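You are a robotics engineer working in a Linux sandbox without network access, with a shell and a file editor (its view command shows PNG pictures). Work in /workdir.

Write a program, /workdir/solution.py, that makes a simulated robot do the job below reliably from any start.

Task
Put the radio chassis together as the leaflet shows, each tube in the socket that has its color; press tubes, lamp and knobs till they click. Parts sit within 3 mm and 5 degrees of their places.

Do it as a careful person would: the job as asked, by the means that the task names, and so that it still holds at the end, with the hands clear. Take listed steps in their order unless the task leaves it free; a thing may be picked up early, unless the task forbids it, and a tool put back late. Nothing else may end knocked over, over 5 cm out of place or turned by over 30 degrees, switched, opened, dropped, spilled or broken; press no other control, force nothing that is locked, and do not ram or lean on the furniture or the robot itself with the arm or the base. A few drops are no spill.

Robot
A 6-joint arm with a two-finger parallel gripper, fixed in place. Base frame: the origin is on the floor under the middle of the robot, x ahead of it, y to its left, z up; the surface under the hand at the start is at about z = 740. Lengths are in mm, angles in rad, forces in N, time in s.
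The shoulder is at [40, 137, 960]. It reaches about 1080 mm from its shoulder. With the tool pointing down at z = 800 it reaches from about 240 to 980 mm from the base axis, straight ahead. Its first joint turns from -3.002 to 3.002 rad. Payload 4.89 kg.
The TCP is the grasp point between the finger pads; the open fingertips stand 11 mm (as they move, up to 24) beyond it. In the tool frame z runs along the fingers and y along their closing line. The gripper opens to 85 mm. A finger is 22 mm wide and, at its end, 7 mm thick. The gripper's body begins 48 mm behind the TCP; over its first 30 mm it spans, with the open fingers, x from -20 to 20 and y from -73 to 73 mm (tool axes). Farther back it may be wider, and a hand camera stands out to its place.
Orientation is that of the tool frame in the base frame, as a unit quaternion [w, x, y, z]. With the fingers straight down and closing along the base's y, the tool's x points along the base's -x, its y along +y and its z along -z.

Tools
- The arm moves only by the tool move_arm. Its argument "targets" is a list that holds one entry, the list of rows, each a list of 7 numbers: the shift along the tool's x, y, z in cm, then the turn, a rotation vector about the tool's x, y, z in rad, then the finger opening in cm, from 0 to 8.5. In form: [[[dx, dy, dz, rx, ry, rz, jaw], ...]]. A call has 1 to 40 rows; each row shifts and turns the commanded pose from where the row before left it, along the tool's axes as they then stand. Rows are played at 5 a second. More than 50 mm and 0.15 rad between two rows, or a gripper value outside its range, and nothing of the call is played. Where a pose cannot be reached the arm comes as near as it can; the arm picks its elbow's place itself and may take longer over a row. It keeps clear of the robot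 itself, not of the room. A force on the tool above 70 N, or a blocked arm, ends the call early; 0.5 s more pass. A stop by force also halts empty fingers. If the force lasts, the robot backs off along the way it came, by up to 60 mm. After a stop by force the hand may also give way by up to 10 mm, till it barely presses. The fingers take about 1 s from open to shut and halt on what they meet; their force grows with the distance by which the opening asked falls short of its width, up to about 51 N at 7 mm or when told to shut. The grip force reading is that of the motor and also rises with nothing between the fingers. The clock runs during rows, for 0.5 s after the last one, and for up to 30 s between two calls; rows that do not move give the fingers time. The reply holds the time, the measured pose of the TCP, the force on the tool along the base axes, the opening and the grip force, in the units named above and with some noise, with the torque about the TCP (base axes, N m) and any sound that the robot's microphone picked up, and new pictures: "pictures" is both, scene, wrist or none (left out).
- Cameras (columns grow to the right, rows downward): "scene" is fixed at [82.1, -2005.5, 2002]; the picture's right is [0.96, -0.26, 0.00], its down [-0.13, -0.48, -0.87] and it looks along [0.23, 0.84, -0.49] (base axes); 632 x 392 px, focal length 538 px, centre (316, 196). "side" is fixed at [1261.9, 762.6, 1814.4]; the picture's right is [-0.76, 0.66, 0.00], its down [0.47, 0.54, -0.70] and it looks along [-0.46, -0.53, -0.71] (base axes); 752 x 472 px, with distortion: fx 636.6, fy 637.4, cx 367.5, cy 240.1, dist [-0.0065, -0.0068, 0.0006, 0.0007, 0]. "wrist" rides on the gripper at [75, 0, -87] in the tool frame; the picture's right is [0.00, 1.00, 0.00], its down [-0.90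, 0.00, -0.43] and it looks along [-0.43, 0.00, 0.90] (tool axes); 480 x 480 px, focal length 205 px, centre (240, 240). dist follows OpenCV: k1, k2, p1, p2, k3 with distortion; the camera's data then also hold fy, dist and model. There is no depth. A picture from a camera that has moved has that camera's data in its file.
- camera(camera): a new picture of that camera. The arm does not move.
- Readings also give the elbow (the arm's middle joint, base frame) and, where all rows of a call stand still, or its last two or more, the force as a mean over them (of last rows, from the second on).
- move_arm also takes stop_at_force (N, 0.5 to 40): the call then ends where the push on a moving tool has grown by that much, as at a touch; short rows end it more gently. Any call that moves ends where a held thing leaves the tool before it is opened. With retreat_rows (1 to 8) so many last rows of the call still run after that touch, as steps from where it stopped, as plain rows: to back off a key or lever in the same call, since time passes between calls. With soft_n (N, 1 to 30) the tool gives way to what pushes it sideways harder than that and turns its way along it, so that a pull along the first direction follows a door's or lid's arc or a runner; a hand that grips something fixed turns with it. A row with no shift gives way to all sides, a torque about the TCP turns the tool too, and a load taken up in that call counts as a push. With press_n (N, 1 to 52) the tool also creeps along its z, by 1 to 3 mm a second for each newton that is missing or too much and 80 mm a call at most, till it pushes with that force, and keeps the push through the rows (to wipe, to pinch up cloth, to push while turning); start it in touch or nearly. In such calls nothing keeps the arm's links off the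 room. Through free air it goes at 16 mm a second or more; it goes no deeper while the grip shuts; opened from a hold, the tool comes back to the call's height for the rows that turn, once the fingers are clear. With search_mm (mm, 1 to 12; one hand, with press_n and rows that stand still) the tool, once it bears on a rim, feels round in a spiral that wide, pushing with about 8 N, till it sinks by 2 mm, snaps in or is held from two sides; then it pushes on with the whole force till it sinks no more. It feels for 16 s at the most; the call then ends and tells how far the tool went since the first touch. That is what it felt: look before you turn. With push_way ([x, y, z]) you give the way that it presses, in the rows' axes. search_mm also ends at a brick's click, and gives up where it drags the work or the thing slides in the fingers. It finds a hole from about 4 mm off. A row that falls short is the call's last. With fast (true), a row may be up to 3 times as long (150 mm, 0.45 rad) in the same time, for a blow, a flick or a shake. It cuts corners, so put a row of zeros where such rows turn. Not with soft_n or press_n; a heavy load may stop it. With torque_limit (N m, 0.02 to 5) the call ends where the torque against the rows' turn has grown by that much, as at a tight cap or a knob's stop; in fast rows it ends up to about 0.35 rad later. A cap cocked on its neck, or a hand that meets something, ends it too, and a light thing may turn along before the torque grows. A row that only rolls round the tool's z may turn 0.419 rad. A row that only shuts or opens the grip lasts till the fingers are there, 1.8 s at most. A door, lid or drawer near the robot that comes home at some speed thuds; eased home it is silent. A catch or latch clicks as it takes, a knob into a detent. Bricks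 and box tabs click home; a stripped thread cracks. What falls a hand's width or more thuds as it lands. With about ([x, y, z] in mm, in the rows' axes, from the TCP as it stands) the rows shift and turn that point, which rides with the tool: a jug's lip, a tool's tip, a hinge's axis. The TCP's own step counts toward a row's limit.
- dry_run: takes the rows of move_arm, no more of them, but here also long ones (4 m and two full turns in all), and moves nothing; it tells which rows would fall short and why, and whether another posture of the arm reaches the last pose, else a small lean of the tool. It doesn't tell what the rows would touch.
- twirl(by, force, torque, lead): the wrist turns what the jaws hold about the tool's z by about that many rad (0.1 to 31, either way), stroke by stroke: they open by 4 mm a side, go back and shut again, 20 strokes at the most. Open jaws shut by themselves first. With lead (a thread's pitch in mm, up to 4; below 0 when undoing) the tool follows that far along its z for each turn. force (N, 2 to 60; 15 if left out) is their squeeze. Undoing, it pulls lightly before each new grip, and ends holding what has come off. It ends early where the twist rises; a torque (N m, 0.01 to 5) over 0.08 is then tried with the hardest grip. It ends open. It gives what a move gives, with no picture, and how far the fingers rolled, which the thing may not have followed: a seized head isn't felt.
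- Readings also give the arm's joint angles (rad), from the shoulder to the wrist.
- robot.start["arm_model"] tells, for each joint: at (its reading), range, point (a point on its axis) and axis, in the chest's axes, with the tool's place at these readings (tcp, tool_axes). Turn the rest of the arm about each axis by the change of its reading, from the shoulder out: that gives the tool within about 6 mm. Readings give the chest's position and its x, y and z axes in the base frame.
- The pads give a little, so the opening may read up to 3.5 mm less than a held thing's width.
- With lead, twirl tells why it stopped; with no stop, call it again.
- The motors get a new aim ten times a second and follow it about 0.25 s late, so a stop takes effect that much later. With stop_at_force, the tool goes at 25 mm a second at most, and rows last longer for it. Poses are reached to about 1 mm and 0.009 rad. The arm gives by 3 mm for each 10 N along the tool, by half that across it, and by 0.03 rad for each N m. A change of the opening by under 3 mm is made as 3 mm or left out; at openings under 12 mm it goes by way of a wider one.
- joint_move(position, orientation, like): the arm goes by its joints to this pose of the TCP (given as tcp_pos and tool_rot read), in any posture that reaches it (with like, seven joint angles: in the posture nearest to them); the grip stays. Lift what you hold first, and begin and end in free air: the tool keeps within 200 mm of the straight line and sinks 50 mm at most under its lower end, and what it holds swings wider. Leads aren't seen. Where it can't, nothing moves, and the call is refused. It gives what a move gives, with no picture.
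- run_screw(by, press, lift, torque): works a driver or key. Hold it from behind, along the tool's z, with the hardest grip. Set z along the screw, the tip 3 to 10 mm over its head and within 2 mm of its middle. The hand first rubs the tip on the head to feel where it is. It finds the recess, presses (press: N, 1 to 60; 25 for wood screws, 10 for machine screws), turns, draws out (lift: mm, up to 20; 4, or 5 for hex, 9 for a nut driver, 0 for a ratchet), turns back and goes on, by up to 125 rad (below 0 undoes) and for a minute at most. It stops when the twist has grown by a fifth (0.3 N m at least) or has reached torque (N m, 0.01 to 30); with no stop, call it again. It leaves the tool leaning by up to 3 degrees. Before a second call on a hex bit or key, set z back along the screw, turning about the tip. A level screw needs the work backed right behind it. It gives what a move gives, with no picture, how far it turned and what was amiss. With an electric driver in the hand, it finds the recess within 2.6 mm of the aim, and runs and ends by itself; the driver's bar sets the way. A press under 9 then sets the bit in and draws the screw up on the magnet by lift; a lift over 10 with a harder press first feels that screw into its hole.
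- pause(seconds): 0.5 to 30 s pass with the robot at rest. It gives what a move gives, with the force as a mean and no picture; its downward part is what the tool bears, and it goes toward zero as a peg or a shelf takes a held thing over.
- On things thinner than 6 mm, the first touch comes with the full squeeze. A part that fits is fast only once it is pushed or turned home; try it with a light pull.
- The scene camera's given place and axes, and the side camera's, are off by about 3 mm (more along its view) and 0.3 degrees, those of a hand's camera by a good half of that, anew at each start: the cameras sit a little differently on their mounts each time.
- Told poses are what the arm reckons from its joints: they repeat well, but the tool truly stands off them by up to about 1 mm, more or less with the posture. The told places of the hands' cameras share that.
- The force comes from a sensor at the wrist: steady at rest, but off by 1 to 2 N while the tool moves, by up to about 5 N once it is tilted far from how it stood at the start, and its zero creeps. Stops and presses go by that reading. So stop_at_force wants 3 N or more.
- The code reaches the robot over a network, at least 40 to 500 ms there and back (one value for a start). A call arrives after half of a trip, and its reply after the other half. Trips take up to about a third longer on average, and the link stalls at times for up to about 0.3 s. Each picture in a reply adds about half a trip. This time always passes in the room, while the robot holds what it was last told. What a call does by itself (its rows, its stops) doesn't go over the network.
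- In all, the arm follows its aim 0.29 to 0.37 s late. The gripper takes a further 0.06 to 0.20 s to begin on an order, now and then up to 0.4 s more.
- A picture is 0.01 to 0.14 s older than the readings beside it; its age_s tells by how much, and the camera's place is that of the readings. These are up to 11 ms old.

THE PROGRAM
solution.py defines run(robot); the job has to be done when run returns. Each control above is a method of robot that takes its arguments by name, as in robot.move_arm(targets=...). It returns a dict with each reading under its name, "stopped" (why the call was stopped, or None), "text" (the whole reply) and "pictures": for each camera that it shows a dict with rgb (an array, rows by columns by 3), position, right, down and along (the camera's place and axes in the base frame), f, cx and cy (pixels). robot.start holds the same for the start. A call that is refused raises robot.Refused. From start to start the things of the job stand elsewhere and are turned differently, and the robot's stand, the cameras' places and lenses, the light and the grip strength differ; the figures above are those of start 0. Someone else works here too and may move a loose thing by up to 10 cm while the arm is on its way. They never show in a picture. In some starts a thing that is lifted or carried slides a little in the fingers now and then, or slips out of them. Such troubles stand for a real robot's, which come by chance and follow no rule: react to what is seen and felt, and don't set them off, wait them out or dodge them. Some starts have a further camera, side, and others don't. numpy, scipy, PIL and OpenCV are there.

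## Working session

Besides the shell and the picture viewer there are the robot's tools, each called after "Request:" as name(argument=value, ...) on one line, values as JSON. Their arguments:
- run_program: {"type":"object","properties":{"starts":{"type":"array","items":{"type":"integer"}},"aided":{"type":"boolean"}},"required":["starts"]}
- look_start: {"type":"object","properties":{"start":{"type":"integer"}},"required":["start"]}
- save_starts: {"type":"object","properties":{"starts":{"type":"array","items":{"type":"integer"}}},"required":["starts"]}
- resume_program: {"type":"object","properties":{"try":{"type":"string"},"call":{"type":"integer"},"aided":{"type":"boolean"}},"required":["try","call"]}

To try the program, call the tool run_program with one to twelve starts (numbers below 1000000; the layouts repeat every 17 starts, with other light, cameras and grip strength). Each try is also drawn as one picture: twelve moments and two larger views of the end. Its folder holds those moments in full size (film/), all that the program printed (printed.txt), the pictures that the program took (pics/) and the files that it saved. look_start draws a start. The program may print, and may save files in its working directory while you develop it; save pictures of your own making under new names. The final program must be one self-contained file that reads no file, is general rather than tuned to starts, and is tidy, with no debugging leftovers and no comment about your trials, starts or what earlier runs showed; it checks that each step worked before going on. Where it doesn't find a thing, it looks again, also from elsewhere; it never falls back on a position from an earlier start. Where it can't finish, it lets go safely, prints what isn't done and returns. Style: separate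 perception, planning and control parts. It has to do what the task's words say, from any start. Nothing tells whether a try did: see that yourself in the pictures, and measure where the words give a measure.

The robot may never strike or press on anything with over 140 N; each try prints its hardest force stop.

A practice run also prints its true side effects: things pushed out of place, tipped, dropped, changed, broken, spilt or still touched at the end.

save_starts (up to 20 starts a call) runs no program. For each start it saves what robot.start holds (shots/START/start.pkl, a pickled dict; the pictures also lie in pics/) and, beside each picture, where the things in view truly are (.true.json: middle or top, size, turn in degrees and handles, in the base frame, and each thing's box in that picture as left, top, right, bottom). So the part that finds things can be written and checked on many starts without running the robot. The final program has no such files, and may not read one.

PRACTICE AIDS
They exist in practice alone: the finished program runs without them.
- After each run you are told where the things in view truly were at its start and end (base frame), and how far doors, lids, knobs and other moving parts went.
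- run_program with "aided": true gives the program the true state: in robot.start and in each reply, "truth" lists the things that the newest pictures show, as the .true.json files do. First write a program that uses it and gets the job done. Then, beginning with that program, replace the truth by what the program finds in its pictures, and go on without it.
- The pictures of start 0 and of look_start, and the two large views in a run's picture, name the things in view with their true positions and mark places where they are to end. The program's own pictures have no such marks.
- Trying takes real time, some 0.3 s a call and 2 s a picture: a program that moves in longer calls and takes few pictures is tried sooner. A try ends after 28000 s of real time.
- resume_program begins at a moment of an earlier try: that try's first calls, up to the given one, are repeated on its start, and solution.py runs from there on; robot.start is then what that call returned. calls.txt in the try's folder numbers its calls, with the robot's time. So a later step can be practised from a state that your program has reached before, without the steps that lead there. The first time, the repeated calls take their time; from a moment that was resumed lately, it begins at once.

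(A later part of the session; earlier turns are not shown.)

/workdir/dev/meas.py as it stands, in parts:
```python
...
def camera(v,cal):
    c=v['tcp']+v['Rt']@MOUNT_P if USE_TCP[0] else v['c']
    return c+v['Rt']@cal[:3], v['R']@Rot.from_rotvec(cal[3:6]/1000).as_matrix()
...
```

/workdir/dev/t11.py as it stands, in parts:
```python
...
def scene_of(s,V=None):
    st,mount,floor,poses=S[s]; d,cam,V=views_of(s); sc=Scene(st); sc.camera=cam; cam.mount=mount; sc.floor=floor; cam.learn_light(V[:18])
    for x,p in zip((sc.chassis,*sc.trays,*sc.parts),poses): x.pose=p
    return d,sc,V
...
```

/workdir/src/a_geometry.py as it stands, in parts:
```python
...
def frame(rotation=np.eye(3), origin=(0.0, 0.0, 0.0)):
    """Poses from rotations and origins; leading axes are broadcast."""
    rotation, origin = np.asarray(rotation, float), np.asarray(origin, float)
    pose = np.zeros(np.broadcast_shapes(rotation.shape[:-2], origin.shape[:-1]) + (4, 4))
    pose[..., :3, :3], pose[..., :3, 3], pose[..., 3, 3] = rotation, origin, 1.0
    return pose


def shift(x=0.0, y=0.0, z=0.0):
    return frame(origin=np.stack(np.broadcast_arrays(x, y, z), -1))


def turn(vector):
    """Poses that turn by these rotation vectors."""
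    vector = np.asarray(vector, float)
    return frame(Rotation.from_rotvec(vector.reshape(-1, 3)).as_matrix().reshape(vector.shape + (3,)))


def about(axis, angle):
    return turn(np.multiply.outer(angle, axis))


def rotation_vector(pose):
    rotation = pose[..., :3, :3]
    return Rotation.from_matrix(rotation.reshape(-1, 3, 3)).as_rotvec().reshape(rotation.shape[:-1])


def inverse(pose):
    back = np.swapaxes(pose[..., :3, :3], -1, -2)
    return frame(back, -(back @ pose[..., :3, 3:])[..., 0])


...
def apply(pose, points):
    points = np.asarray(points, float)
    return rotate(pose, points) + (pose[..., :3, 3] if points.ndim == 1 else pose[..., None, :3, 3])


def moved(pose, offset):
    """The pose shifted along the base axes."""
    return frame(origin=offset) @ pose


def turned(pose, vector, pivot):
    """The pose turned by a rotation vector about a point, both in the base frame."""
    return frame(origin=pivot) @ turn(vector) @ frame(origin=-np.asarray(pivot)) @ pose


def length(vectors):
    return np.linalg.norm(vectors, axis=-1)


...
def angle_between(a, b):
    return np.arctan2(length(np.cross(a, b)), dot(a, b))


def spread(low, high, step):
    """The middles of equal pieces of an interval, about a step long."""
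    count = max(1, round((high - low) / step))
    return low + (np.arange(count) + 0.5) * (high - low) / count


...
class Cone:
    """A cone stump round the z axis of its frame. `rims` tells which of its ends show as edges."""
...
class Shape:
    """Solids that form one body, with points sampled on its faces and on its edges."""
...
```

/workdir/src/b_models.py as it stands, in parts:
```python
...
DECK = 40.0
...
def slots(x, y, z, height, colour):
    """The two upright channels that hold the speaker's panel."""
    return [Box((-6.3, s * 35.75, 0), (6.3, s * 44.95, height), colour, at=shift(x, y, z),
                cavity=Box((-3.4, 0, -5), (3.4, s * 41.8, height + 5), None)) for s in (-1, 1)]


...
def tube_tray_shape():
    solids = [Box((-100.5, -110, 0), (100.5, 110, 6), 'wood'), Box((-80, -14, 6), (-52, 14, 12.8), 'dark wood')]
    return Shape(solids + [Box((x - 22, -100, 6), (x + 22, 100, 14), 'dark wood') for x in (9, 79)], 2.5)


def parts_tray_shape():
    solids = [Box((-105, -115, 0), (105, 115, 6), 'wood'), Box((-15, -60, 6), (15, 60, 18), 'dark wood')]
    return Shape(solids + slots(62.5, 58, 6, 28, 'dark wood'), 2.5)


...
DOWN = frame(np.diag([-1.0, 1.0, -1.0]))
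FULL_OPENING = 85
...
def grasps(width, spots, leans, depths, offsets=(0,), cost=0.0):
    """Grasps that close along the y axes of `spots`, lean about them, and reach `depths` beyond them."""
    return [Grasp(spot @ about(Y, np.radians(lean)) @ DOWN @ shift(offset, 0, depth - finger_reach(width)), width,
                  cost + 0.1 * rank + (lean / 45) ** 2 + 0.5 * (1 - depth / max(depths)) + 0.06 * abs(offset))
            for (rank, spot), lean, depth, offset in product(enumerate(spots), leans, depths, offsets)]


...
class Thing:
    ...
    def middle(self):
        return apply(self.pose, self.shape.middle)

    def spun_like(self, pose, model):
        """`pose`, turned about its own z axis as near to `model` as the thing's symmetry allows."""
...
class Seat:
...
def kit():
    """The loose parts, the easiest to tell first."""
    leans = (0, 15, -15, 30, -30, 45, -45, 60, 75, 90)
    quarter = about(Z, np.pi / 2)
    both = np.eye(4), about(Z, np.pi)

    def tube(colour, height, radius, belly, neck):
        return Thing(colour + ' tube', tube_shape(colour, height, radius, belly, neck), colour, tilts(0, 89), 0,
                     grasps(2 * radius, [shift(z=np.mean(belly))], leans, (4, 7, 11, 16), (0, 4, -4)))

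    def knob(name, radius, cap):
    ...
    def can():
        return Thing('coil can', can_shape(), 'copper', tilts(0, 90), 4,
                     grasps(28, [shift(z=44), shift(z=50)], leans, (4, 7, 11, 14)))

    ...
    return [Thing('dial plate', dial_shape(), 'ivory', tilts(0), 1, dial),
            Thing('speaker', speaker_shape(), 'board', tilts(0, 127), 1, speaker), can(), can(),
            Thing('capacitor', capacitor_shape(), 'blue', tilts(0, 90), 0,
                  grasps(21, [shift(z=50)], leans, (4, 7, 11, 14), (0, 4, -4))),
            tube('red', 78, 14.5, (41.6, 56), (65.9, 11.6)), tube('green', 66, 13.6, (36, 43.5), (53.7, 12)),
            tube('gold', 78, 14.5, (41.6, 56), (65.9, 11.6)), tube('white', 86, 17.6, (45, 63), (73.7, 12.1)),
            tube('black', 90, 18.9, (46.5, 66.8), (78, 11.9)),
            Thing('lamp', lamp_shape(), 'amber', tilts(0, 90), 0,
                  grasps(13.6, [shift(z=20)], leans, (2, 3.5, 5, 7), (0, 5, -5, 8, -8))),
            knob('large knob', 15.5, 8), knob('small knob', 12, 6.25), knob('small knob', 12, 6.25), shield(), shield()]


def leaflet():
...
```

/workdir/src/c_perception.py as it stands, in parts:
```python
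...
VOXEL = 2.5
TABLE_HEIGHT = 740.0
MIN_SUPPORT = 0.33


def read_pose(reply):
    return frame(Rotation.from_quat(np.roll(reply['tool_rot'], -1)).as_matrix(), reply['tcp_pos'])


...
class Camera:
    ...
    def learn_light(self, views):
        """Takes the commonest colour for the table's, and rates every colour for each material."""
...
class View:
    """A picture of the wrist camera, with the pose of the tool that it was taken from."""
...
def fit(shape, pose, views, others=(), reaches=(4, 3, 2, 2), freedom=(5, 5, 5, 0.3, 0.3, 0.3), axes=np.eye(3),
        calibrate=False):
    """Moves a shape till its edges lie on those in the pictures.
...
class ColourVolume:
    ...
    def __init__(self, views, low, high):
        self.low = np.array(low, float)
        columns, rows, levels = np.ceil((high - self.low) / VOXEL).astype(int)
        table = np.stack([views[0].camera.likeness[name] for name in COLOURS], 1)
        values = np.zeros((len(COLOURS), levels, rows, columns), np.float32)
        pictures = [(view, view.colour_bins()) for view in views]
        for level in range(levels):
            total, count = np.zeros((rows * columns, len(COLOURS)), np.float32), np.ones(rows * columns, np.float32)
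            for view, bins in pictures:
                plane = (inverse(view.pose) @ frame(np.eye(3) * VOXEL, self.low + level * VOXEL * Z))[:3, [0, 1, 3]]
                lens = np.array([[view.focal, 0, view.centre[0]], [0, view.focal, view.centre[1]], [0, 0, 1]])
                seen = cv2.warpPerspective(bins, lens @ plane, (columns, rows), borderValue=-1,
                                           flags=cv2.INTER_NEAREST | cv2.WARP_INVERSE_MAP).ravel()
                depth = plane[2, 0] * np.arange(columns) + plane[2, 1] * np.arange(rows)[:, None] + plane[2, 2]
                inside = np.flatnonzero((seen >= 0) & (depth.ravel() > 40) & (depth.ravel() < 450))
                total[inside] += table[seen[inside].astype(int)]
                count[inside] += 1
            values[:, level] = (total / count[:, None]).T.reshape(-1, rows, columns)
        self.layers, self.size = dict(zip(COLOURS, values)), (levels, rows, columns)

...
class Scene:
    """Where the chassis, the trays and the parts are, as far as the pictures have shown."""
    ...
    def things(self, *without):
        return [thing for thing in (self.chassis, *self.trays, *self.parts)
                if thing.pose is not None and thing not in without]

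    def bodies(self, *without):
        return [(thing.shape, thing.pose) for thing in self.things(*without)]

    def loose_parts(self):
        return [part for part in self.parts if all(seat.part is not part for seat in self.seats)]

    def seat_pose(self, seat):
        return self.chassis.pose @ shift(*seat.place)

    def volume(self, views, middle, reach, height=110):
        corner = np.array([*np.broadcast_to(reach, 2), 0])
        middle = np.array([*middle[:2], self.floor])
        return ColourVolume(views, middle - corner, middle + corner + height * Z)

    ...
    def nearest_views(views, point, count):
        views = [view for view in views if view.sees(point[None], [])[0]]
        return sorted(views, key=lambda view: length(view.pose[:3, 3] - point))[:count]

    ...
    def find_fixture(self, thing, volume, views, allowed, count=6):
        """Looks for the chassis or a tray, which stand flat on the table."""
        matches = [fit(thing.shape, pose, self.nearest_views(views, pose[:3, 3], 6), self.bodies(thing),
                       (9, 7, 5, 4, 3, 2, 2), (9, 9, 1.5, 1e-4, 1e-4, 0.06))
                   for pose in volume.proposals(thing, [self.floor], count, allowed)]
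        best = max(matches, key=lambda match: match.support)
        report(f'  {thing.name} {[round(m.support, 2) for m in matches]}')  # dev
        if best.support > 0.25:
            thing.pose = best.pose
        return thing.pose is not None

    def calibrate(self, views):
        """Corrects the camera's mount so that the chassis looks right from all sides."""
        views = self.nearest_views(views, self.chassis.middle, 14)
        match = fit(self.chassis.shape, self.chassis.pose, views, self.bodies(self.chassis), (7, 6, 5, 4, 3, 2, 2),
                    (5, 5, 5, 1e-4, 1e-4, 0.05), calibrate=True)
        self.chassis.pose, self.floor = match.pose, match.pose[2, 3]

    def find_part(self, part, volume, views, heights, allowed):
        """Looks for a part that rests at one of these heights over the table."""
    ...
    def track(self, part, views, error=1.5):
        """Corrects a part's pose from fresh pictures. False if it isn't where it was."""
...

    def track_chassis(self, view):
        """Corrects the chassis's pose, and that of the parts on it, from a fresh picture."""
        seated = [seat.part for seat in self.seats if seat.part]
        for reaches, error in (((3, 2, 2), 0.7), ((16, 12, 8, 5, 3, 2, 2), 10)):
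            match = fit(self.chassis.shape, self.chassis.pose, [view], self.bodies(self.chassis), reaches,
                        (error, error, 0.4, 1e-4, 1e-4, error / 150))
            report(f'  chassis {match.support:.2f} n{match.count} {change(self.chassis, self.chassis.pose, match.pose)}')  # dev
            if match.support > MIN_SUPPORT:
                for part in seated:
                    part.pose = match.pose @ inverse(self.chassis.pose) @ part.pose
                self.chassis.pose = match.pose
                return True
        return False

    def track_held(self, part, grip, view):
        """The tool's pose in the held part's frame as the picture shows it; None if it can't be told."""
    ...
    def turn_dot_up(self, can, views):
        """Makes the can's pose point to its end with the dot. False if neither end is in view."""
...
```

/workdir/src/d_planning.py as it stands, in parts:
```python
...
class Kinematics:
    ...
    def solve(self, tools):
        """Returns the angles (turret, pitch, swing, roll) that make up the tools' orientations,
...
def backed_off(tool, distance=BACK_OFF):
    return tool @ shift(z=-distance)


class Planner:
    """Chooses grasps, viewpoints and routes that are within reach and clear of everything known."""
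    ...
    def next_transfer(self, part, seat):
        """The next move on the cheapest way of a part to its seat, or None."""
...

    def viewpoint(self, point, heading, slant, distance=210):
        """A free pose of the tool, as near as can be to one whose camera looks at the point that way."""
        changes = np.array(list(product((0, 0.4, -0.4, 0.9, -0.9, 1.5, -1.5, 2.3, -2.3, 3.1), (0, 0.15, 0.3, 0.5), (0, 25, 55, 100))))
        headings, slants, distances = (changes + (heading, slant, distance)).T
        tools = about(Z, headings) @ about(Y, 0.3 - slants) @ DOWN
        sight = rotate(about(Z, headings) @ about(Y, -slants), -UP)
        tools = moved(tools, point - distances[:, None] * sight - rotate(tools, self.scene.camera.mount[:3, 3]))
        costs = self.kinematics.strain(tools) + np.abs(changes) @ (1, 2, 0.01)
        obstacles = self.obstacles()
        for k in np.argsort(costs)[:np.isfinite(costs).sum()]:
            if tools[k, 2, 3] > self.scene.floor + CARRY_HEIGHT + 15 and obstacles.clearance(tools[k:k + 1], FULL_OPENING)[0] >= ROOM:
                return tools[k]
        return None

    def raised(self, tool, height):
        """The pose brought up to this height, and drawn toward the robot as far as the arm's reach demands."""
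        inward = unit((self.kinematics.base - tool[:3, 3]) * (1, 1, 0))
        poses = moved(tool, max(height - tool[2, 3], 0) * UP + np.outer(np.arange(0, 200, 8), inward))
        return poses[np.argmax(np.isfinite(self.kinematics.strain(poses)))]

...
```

View /workdir/v.png

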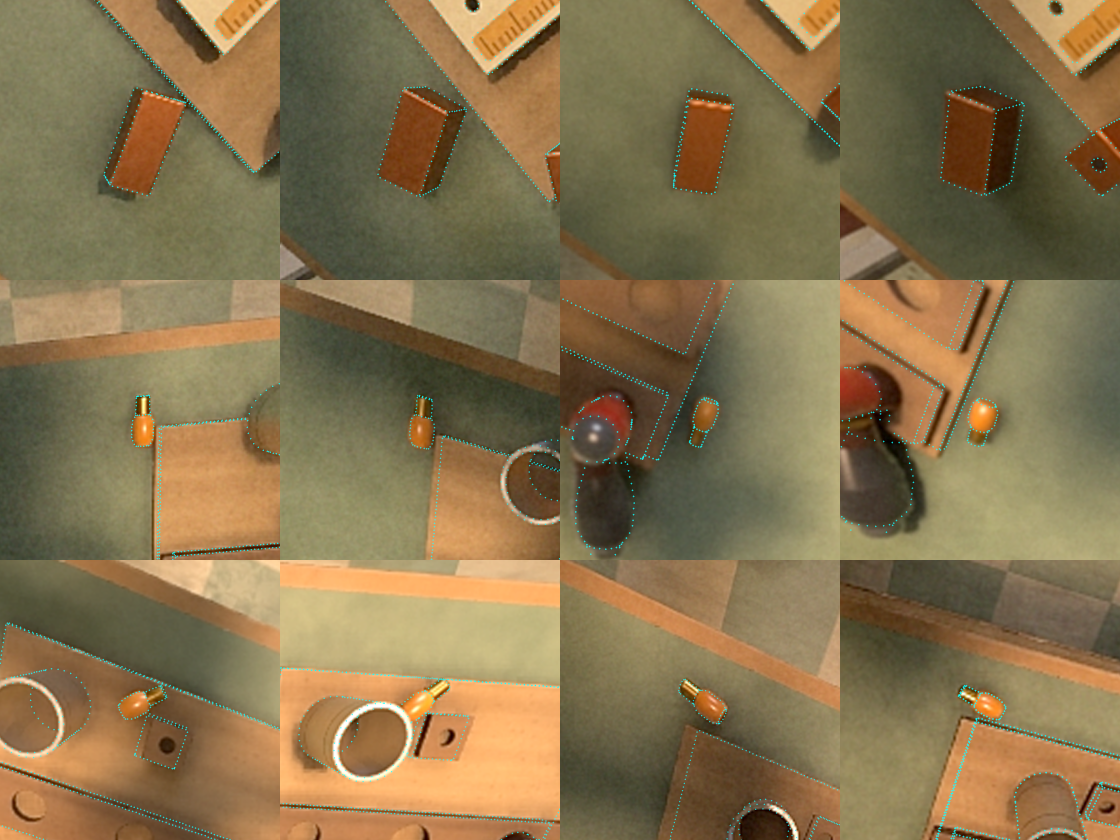

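```bash
cd /workdir && python - <<'E'
import re
p='src/b_models.py'; s=open(p).read()
s=s.replace("""    return Shape(solids + [Box((x - 22, -100, 6), (x + 22, 100, 14), 'dark wood') for x in (9, 79)], 2.5)
""","""    solids += [Box((x - 22, -100, 6), (x + 22, 100, 14), 'dark wood') for x in (9, 79)]
    return Shape(solids + [Cone((13, 14.1), 14.4, 'dark wood', at=shift(x, y), rims=(False, True))
                           for x, y in product((9, 79), (-78, 0, 78))], 2.5)
""")
s=s.replace("""    solids = [Box((-105, -115, 0), (105, 115, 6), 'wood'), Box((-15, -60, 6), (15, 60, 18), 'dark wood')]
    return Shape(solids + slots(62.5, 58, 6, 28, 'dark wood'), 2.5)
""","""    return Shape([Box((-105, -115, 0), (105, 115, 6), 'wood')] + slots(62.5, 58, 6, 28, 'dark wood'), 2.5)
""")
s=s.replace("leans = (0, 15, -15, 30, -30, 45, -45, 60, 75, 90)","leans = (0, 15, -15, 30, -30, 45, -45, 60, 75, 90, 105, 120)")
s=s.replace("""                  grasps(13.6, [shift(z=20)], leans, (2, 3.5, 5, 7), (0, 5, -5, 8, -8))),
""","""                  grasps(13.6, [shift(z=20)], leans, (2, 3.5, 5, 7), (0, 5, -5, 8, -8))
                  + grasps(30, [shift(z=15) @ about(X, np.pi / 2) @ side for side in both], (0,), (3, 4.5),
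                           (0, 4, -4, 8, -8), cost=5)),
""")
open(p,'w').write(s)

p='src/c_perception.py'; s=open(p).read()
s=s.replace("(depth.ravel() < 450)","(depth.ravel() < 520)")
s=s.replace("""        best = max(matches, key=lambda match: match.support)
        report(f'  {thing.name} {[round(m.support, 2) for m in matches]}')  # dev
        if best.support > 0.25:
            thing.pose = best.pose
        return thing.pose is not None
""","""        best = max(matches, key=lambda match: match.support)
        report(f'  {thing.name} {[round(float(m.support), 2) for m in matches]}')  # dev
        thing.pose = best.pose if best.support > 0.2 else None
        return thing.pose is not None

    def adjust_tray(self, tray, views):
        \"\"\"Fits a tray from several poses near its own, as shadows and its outline can mislead.\"\"\"
        views = self.nearest_views(views, tray.middle, 7)
        changes = [about(Z, np.pi), *shift([0, 5, -5, 0, 0], [0, 0, 0, 5, -5])]
        matches = [fit(tray.shape, tray.pose @ change, views, self.bodies(tray), (4, 3, 2, 2), (3, 3, 0.5, 1e-4, 1e-4, 0.03))
                   for change in changes]
        tray.pose = max(matches, key=lambda match: match.support).pose
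        report(f'  adjust {tray.name} {[round(float(m.support), 2) for m in matches]} {describe(tray)}')  # dev
""")
s=s.replace("""    def track_chassis(self, view):""","""    def support(self, part, view):
        \"\"\"How well one picture bears out a part's pose; None if too little of the part is in view.\"\"\"
        match = fit(part.shape, part.pose, [view], self.bodies(part), (3, 2), (1.5,) * 3 + (2 / part.shape.radius,) * 3)
        return match.support if match.count >= 0.8 * part.shape.radius else None

    def track_chassis(self, view):""")
s=s.replace("""    def volume(self, views""","""    def beside_chassis(self, places):
        local = apply(inverse(self.chassis.pose), places)
        return (local[..., 0] < 110) & np.any(np.abs(local[..., :2]) > (95, 155), -1)

    def clear_of_fixtures(self, places):
        fixtures = self.things(*self.parts)
        return self.beside_chassis(places) & np.all([length(places - thing.pose[:3, 3]) > 190 for thing in fixtures], 0)

    def volume(self, views""")
open(p,'w').write(s)

p='src/d_planning.py'; s=open(p).read()
s=s.replace("""    def viewpoint(self""","""    def overview(self, height, spacing):
        \"\"\"Poses in arcs at a height over the table, from which the camera covers all of it.\"\"\"
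        poses = []
        for k, radius in enumerate(spread(490, 930, spacing)):
            for angle in spread(-1.05, 0.8, 1.3 * spacing / radius)[::1 if k % 2 else -1]:
                poses.append(self.raised(about(Z, angle) @ shift(radius, 0, self.scene.floor) @ DOWN, self.scene.floor + height))
        return poses

    def viewpoint(self""")
open(p,'w').write(s)
E
cat > src/e_control.py <<'E'
# ======================================================================================
# Control
# ======================================================================================

HOVER = 14.0
ATTEMPTS = 6


class Trouble(Exception):
    """A step didn't work."""


class Arm:
    """Turns poses into the robot's calls, and keeps track of the pose that the robot is told to hold."""

    def __init__(self, robot):
        self.robot, self.reply = robot, robot.start
        self.aim, self.opening, self.clicks = self.pose, FULL_OPENING, 0

    @property
    def pose(self):
        return read_pose(self.reply)

    @property
    def force(self):
        return np.array(self.reply.get('mean force', self.reply['contact_force']))

    @property
    def width(self):
        return self.reply['gripper_width']

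    def follow(self, poses, rest=2, **options):
        """Moves through the poses and rests for some rows. False if the robot stopped short."""
        poses = np.array([self.aim, *poses, *[poses[-1]] * rest])
        steps = inverse(poses[:-1]) @ poses[1:]
        rows = np.c_[steps[:, :3, 3] / 10, rotation_vector(steps), np.full(len(steps), self.opening / 10)]
        for chunk in np.array_split(rows, -(-len(rows) // 40)):
            self.reply = self.robot.move_arm(targets=[chunk.tolist()], **options)
            self.clicks += 'snap' in self.reply['text']
            trace(self, poses[-1], options)  # dev
            if self.reply['stopped'] or 'out of reach' in self.reply['text']:
                self.aim = self.pose
                return False
        self.aim = poses[-1]
        return True

    def slide(self, goal, step=10.0, **options):
        """Moves straight to a pose near by, in rows of this length."""
        offset, twist = goal[:3, 3] - self.aim[:3, 3], rotation_vector(goal @ inverse(self.aim))
        t = np.linspace(0, 1, 2 + int(max(length(offset) / step, length(twist) / 0.06)))[1:, None]
        return self.follow(moved(turn(t * twist) @ frame(self.aim[:3, :3]), self.aim[:3, 3] + t * offset), **options)

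    def settle(self, share=0.5):
        """Brings the reckoned aim nearer to the measured pose; for use at rest in free air."""
        pose = self.pose
        self.aim = moved(turned(self.aim, share * rotation_vector(pose @ inverse(self.aim)), self.aim[:3, 3]),
                         share * (pose[:3, 3] - self.aim[:3, 3]))

    def set_fingers(self, opening):
        self.opening = min(opening, FULL_OPENING)
        self.follow([self.aim], rest=3)

    def picture(self):
        self.follow([self.aim], rest=0, pictures='wrist')
        return self.reply

    def feel_for_hole(self, force):
        """Lets the robot feel round for the hole under a part that bears on its rim."""
        self.follow([self.aim], press_n=force, search_mm=4, push_way=(-self.aim[2, :3]).tolist())
        self.aim = self.pose

    def press_till_click(self, free_force, lowest):
        """Pushes down ever harder till a click is heard or the tool has sunk to the lowest height."""
        clicks = self.clicks
        for force in (10, 16, 20, 26, 32, 38, 44, 50, 52):
            missing = force - (self.force - free_force)[2]
            if self.clicks > clicks or self.pose[2, 3] < lowest:
                break
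            if missing > 0:
                self.slide(moved(self.aim, -max(0.25 * missing, 1.5) * UP), 1.5)

    def unload(self, free_force):
        """Eases off till the tool barely presses."""
        for _ in range(3):
            push = (self.force - free_force)[2]
            if push > 4:
                self.slide(moved(self.aim, max(0.25 * (push - 1), 1.2) * UP), 3)


class Assembly:
    """Does the job: looks round, then fills the leaflet's seats in turn and checks each."""

    def __init__(self, robot):
        self.arm = Arm(robot)
        self.scene = Scene(robot.start)
        self.planner = Planner(self.scene, robot.start)
        self.held = self.grip = None

    # ---- moving and looking

    def go(self, goal):
        route = None if goal is None else self.planner.route(self.arm.aim, goal, self.arm.width, self.held, self.grip)
        if route is None:
            raise Trouble('there is no free way')
        if not self.arm.follow(route):
            raise Trouble('the arm stopped on its way')
        self.arm.settle()

    def view(self):
        view = View(self.arm.picture(), self.scene.camera)
        keep(self, view)  # dev
        return view

    def look_from(self, poses):
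        """Pictures from those of the poses that can be got to."""
        views = []
        self.arm.set_fingers(FULL_OPENING)
        for pose in poses:
            try:
                self.go(pose)
                views.append(self.view())
            except Trouble as trouble:
                print('A viewpoint is left out:', trouble)
        return views

    def look_round(self, point, headings, slant, distance):
        """Pictures of a point from several sides; the headings count from the robot's line of sight."""
        bearing = np.arctan2(*(point - self.planner.kinematics.base)[1::-1])
        roll = self.planner.kinematics.solve(self.arm.aim)[0][3]
        headings = sorted(headings, reverse=roll < 0)
        return self.look_from([self.planner.viewpoint(point, bearing + heading, slant, distance) for heading in headings])

    def survey(self):
        """Finds the chassis, the trays and the parts."""
        scene, views = self.scene, []
        for height, spacing in ((270, 220), (205, 150)):
            views += self.look_from(self.planner.overview(height, spacing))
            scene.camera.learn_light(views)
            if scene.find_fixture(scene.chassis, scene.volume(views, *TABLE_AREA), views, lambda places: places[..., 0] > 0):
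                break
        else:
            raise Trouble('the chassis is not to be seen')
        views += self.look_round(scene.chassis.middle, (-2.4, -1.2, 0, 1.2, 2.4), 0.3, 250)
        scene.calibrate(views)
        volume = scene.volume(views, *TABLE_AREA)
        for tray in scene.trays:
            scene.find_fixture(tray, volume, views, scene.clear_of_fixtures, 8)
        for tray in scene.things(scene.chassis):
            views += self.look_round(tray.middle + 20 * UP, (-2.6, -1.7, -0.85, 0, 0.85, 1.7, 2.6), 0.3, 275)
        self.find_parts(views)
        if any(part.pose is None for part in scene.parts):
            self.find_parts(views + self.look_from(self.planner.overview(205, 150)))

    def find_parts(self, views):
        scene = self.scene
        volume = scene.volume(views, *TABLE_AREA)
        for part in scene.parts:
            if part.pose is None:
                scene.find_part(part, volume, views, (18,) if part.name == 'dial plate' else (0, 6), scene.near_trays)
        for tray in scene.things(scene.chassis, *scene.parts):
            scene.adjust_tray(tray, views)

    def search(self, part):
        """Looks for a part round the place where it was last, and then all over the table."""
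        scene, views = self.scene, []
        heights = (0, 6, 18 if part.name == 'dial plate' else 14, DECK, DECK + 9)
        if part.pose is not None:
            place = np.array([*part.middle[:2], scene.floor + 25])
            part.pose = None
            views = self.look_round(place, (-2.2, -1.1, 0, 1.1, 2.2), 0.3, 250)
            if views and scene.find_part(part, scene.volume(views, place, 170, 150), views, heights, scene.before_leaflet):
                return
        views += self.look_from(self.planner.overview(225, 150))
        if not scene.find_part(part, scene.volume(views, *TABLE_AREA, 150), views, heights, scene.before_leaflet):
            raise Trouble('it is not to be seen')

    def inspect(self, part):
        """Takes a fresh look at a loose part, and finds it again if it has moved. Returns the pictures."""
        for _ in range(2):
            if part.pose is not None:
                views = self.look_round(part.middle, (-0.7, 0.7), 0.35, 200)
                if self.scene.track(part, views, 2.5):
                    return views
            self.search(part)
        raise Trouble('it cannot be made out')

    def find_dot(self, can, views):
        """Settles which end of a can has the dot, looking at its ends if need be."""
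        for sign in (1, -1):
            if self.scene.turn_dot_up(can, views):
                return
            heading = np.arctan2(*(-sign * can.pose[1::-1, 2]))
            views = self.look_from([self.planner.viewpoint(can.middle, heading, 0.7, 200)])
        if not self.scene.turn_dot_up(can, views):
            raise Trouble('its dot is not to be seen')

    # ---- handling

    def take(self, part, transfer, views):
        """Grips a part and lifts it."""
        arm, planned = self.arm, part.pose
        self.go(backed_off(transfer.pick.tool))
        arm.set_fingers(transfer.pick.opening)
        view = self.view()
        support = self.scene.support(part, view)
        if (support is not None and support < 0.25) or not self.scene.track(part, views + [view]):
            raise Trouble('it is no longer where it was')
        tool = part.spun_like(part.pose, planned) @ inverse(planned) @ transfer.pick.tool
        if length(tool[:3, 3] - transfer.pick.tool[:3, 3]) > 3:
            raise Trouble('it has shifted')
        if not arm.slide(tool, 2.5, stop_at_force=6):
            if length(arm.pose[:3, 3] - tool[:3, 3]) > 2:
                arm.slide(backed_off(tool))
                raise Trouble('the fingers met something')
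            arm.slide(backed_off(arm.aim, 1.2))
        arm.set_fingers(0)
        if not -4.5 < arm.width - transfer.grasp.width < 2.5:
            arm.set_fingers(transfer.pick.opening)
            arm.slide(backed_off(tool))
            raise Trouble('the fingers missed it')
        self.held, self.grip = part, inverse(part.pose) @ tool
        self.grip = self.grip @ shift(*(apply(inverse(tool), arm.pose[:3, 3]) * (1, 0, 1)))
        if not arm.slide(moved(arm.aim, 35 * UP), 6):
            raise Trouble('the lift was stopped')

    def check_hold(self, width):
        if self.arm.width < max(width - 7, 1):
            raise Trouble('it slipped out of the fingers')

    def line_up(self, transfer):
        """Holds the part over its target, by pictures of both. Returns the tool's pose at the target."""
        scene, part, seat, tool = self.scene, self.held, transfer.seat, transfer.place.tool
        height = (seat.depth if seat else 0) + HOVER
        self.go(moved(tool, height * UP))
        for _ in range(4):
            self.check_hold(transfer.grasp.width)
            view = self.view()
            part.pose = view.tool @ inverse(self.grip)
            if seat and not scene.track_chassis(view):
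                raise Trouble('the chassis is no longer where it was')
            grip = scene.track_held(part, self.grip, view)
            self.grip = self.grip if grip is None else grip
            target = scene.seat_pose(seat) if seat else transfer.target
            before, tool = tool, part.spun_like(target, tool @ inverse(self.grip)) @ self.grip
            if length((tool - before)[:3, 3]) < 2.5 and length(rotation_vector(inverse(before) @ tool)) < 0.04:
                return tool
            self.arm.slide(moved(tool, height * UP))
        raise Trouble('it keeps shifting in the fingers')

    def insert(self, tool, seat):
        """Lowers the held part into its seat, and presses it home if it is one that clicks."""
        arm = self.arm
        arm.slide(moved(tool, (seat.depth + 3) * UP))
        free_force, clicks = arm.force, arm.clicks
        arm.slide(moved(tool, -5 * UP), 1.3, stop_at_force=5)
        report(f'  TOUCH {seat.name} {arm.pose[:3, 3] - tool[:3, 3]}')  # dev
        if arm.pose[2, 3] - tool[2, 3] > max(seat.depth - 2.5, 2.5):
            arm.feel_for_hole(10)
            report(f'  FELT {seat.name} {arm.pose[:3, 3] - tool[:3, 3]}')  # dev
        if seat.clicks and arm.clicks == clicks:
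            arm.press_till_click(free_force, tool[2, 3] - 6)
        report(f'  PRESSED {seat.name} {arm.pose[:3, 3] - tool[:3, 3]} clicks {arm.clicks - clicks} F {arm.force - free_force}')  # dev
        arm.unload(free_force)
        report(f'  HOME {seat.name} {arm.pose[:3, 3] - tool[:3, 3]} F {arm.force - free_force}')  # dev

    def let_go(self, opening):
        """Opens the fingers and draws them back."""
        arm, part = self.arm, self.held
        part.pose, self.held = arm.pose @ inverse(self.grip), None
        arm.set_fingers(max(opening, 14))
        arm.slide(backed_off(arm.aim))
        arm.settle(1.0)

    def put(self, transfer):
        tool = self.line_up(transfer)
        if transfer.seat:
            self.insert(tool, transfer.seat)
        else:
            self.arm.slide(moved(tool, -6 * UP), 1.3, stop_at_force=4)
            report(f'  DOWN {self.arm.pose[:3, 3] - tool[:3, 3]}')  # dev
        self.let_go(transfer.place.opening)

    def fill(self, seat):
        """Brings a part to a seat."""
        scene = self.scene
        parts = [part for part in scene.loose_parts() if part.name == seat.name]
        part = min(parts, key=lambda part: 9 if part.pose is None else -abs(part.pose[2, 2]))
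        for _ in range(4):
            views = self.inspect(part)
            if part.name == 'coil can':
                self.find_dot(part, views)
            transfer = self.planner.next_transfer(part, seat)
            if transfer is None:
                raise Trouble('there is no way to take it')
            plan_note(part, transfer)  # dev
            self.take(part, transfer, views)
            self.put(transfer)
            if transfer.seat:
                seat.part = part
                scene.track(part, [self.view()])
                report(f'  SEATED {part.name} {change(part, scene.seat_pose(seat), part.pose, scene.chassis.pose)}')  # dev
                return

    def work(self):
        self.survey()
        dump(self)  # dev
        for step in self.scene.steps:
            for seat in sorted(step, key=lambda seat: -seat.place[0]):
                if skip(seat): continue  # dev
                for _ in range(2):
                    try:
                        self.fill(seat)
                        break
                    except Trouble as trouble:
                        print(f'{seat.name}: {trouble}')
                        report(f'TROUBLE {seat.name}: {trouble}')  # dev
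                        if self.held:
                            self.let_go(self.arm.width + 10)
        self.look_round(self.scene.chassis.middle, (-1, 1), 0.5, 300)


def run(robot):
    Assembly(robot).work()
E
python - <<'E'
p='/workdir/src/c_perception.py'; s=open(p).read()
s=s.replace("""    def beside_chassis(self, places):
        local = apply(inverse(self.chassis.pose), places)
        return (local[..., 0] < 110) & np.any(np.abs(local[..., :2]) > (95, 155), -1)
""","""    def before_leaflet(self, places):
        return apply(inverse(self.chassis.pose), places)[..., 0] < 130

    def beside_chassis(self, places):
        return self.before_leaflet(places) & np.any(np.abs(apply(inverse(self.chassis.pose), places)[..., :2]) > (95, 155), -1)

    def near_trays(self, places):
        near = [length(places - tray.pose[:3, 3]) < 260 if tray.pose is not None else places[..., 0] > 0 for tray in self.trays]
        return self.beside_chassis(places) & np.any(near, 0)
""")
s=s.replace("TABLE_HEIGHT = 740.0\n","TABLE_HEIGHT = 740.0\nTABLE_AREA = (730, -80), (350, 680)\n")
open(p,'w').write(s)
E
cat > src/z_dev.py <<'E'


import pickle, time
LOGFILE = None
ONLY = None
SHOTS = []
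def report(text):
    if LOGFILE: print(text, file=LOGFILE, flush=True)
def describe(part):
    if part.pose is None: return 'none'
    z = part.pose[:3, 2]
    return f'{np.round(part.middle, 1)} tilt {np.degrees(angle_between(z, UP)):.1f} az {np.degrees(np.arctan2(z[1], z[0])):.0f} yaw {np.degrees(np.arctan2(part.pose[1, 0], part.pose[0, 0])):.1f}'
def change(part, a, b, axes=np.eye(4)):
    R = axes[:3, :3]; b = part.spun_like(b, a)
    return f'foot {np.round((b[:3, 3] - a[:3, 3]) @ R, 1)} deg {np.round(np.degrees(rotation_vector(b @ inverse(a)) @ R), 1)}'
CALLS = [0]
def trace(arm, goal, options):
    CALLS[0] += 1; r = arm.reply
    extra = [l for l in r['text'].split('\n') if l.split(':')[0] not in ('t', 'tcp_pos', 'tool_rot', 'contact_force', 'moment', 'gripper_width', 'gripper_force', 'joint angles', 'elbow', 'chest position', 'chest axes', "joints allow a turn about the tool's z of", 'mean force') and 'picture' not in l]
    report(f"    #{CALLS[0]} t{r['t']:.0f} {np.round(r['tcp_pos'], 1)} e{np.round(arm.pose[:3, 3] - goal[:3, 3], 1)} r{length(rotation_vector(inverse(goal) @ arm.pose)):.3f} F{arm.force} w{arm.width} g{r['gripper_force']} {' '.join(options)} {' '.join(extra)[:200]}")
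def state(job):
    s = job.scene
    return dict(mount=s.camera.mount.copy(), floor=s.floor, poses=[x.pose for x in (s.chassis, *s.trays, *s.parts)], seats=[s.parts.index(x.part) if x.part else None for x in s.seats], held=s.parts.index(job.held) if job.held else None, grip=job.grip)
def keep(job, view):
    r = {k: v for k, v in job.arm.reply.items() if k != 'truth'}; w = dict(r['pictures']['wrist']); w['rgb'] = cv2.imencode('.png', w['rgb'])[1]; r['pictures'] = {'wrist': w}
    r['state'] = state(job); r['call'] = CALLS[0]; SHOTS.append(r); report(f'    view {len(SHOTS) - 1}')
def dump(job):
    report(f'SURVEYED {len(SHOTS)} views, mount {(inverse(job.scene.camera.told) @ job.scene.camera.mount)[:3, 3]} floor {job.scene.floor:.1f}')
    job.surveyed = len(SHOTS), state(job)
def skip(seat): return ONLY is not None and not any(n in seat.name for n in ONLY)
def plan_note(part, t):
    lean = lambda s: np.degrees(np.arccos(np.clip(-s.tool[2, 2], -1, 1)))
    report(f"PLAN {part.name} {describe(part)} lean {lean(t.pick):.0f}>{lean(t.place):.0f} {'seat' if t.seat else 'stage'} cost {t.cost:.1f} open {t.pick.opening:.0f} w {t.grasp.width:.0f}")
def run(robot):
    global LOGFILE
    LOGFILE = open('log.txt', 'w'); job = Assembly(robot); t = time.process_time()
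    try:
        job.work()
    finally:
        st = dict(robot.start); st.pop('truth', None); st['pictures'] = {'wrist': {k: v for k, v in st['pictures']['wrist'].items() if k != 'rgb'}}
        pickle.dump(dict(shots=SHOTS, start=st, surveyed=getattr(job, 'surveyed', None), end=state(job)), open('views.pkl', 'wb'))
        print(f"calls {CALLS[0]} views {len(SHOTS)} t {job.arm.reply['t']:.0f} cpu {time.process_time() - t:.0f}")
np.set_printoptions(suppress=True, linewidth=170, precision=2)
E
cat > build.py <<'E'
"""build.py [final | name,name,...]: joins src/ into solution.py"""
import glob,sys
final=sys.argv[1:]==['final']
parts=[open(f).read().strip('\n') for f in sorted(glob.glob('/workdir/src/[a-z]_*.py')) if not(final and 'z_dev' in f)]
text='\n\n\n'.join(parts)+'\n'
if final: text=''.join(l for l in text.splitlines(True) if not l.rstrip().endswith('# dev'))
elif sys.argv[1:]: text+=f'ONLY = {sys.argv[1].split(",")!r}\n'
compile(text,'solution.py','exec'); open('/workdir/solution.py','w').write(text); print(len(text.splitlines()),'lines')
E
python build.py; cd dev; cat > t14.py <<'E'
from t11 import *
d,sc,V=scene_of(102); pl=Planner(sc,d['start'])
for a in ((270,220),(205,150)):
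    P=pl.overview(*a); print(len(P),[np.round(p[:3,3]).tolist() for p in P])
E
python t14.py
```

```text
1580 lines
9 [[506.0, 323.0, 1011.0], [597.0, 64.0, 1011.0], [562.0, -209.0, 1011.0], [410.0, -438.0, 1011.0], [532.0, -624.0, 1011.0], [722.0, -390.0, 1011.0], [814.0, -102.0, 1011.0], [796.0, 199.0, 1011.0], [670.0, 473.0, 1011.0]]
20 [[460.0, 325.0, 946.0], [547.0, 137.0, 946.0], [559.0, -70.0, 946.0], [496.0, -268.0, 946.0], [365.0, -429.0, 946.0], [431.0, -564.0, 946.0], [564.0, -432.0, 946.0], [657.0, -269.0, 946.0], [704.0, -89.0, 946.0], [703.0, 99.0, 946.0], [653.0, 279.0, 946.0], [557.0, 440.0, 946.0], [664.0, 542.0, 946.0], [770.0, 375.0, 946.0], [836.0, 189.0, 946.0], [857.0, -8.0, 946.0], [832.0, -204.0, 946.0], [763.0, -389.0, 946.0], [653.0, -554.0, 946.0], [509.0, -689.0, 946.0]]
```

Request:
run_program(starts=[102])

```text
start 102: the program ran to its end; ended at 1331 s after 497 calls; force stops 0; side effects: none; picture: runs/011_start102/film.png
truly, at the start (base frame, mm): radio chassis middle [784.0, -60.0, 785.0], turned -89.0 degrees; tube shield middle [494.0, 317.0, 773.0], turned -180.0 degrees; coil can middle [506.0, -276.0, 776.0], turned 109.0 degrees; tube shield middle [513.0, 120.0, 773.0], turned -142.0 degrees; coil can middle [714.0, -463.0, 776.0], turned -73.0 degrees; filter capacitor middle [615.0, 157.0, 779.0], turned -90.0 degrees; radio speaker middle [686.0, -297.0, 788.0], turned -90.0 degrees; dial plate middle [610.0, -355.0, 760.0], turned -90.0 degrees; gold radio tube middle [778.0, 164.0, 755.0], turned 134.0 degrees; red radio tube middle [574.0, 245.0, 760.0], turned 25.0 degrees; green radio tube middle [685.0, 157.0, 779.0], turned -90.0 degrees; white radio tube middle [685.0, 235.0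, 789.0], turned -90.0 degrees; black radio tube middle [615.0, 313.0, 791.0], turned -90.0 degrees; dial lamp middle [546.0, 194.0, 753.0], turned 0.0 degrees; small radio knob middle [614.0, -478.0, 753.0], turned -114.0 degrees; large tuning knob middle [552.0, -269.0, 755.0], turned -179.0 degrees
truly, at the end (base frame, mm): radio chassis middle [784.0, -60.0, 785.0], turned -89.0 degrees; tube shield middle [786.0, 57.0, 809.0], turned 103.0 degrees; coil can middle [506.0, -276.0, 776.0], turned 109.0 degrees; tube shield middle [788.0, -62.0, 809.0], turned -126.0 degrees; coil can middle [714.0, -463.0, 776.0], turned -73.0 degrees; filter capacitor middle [846.0, -9.0, 813.0], turned -107.0 degrees; radio speaker middle [725.0, 37.0, 822.0], turned -89.0 degrees; dial plate middle [727.0, -107.0, 816.0], turned -90.0 degrees; gold radio tube middle [787.0, 58.0, 821.0], turned -135.0 degrees; red radio tube middle [788.0, -62.0, 821.0], turned -104.0 degrees; green radio tube middle [789.0, -182.0, 815.0], turned -103.0 degrees; white radio tube middle [845.0, 59.0, 825.0], turned -108.0 degrees; black radio tube middle [846.0, -77.0, 827.0], turned -127.0 degrees; dial lamp middle [728.0, -72.0, 795.0], turned -152.0 degrees; small radio knob middle [722.0, -176.0, 829.0], turned -48.0 degrees; large tuning knob middle [722.0, -114.0, 829.0], turned 168.0 degrees
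coil can: there is no way to take it
coil can: there is no way to take it
coil can: there is no way to take it
coil can: there is no way to take it
calls 497 views 144 t 1331 cpu 95
```

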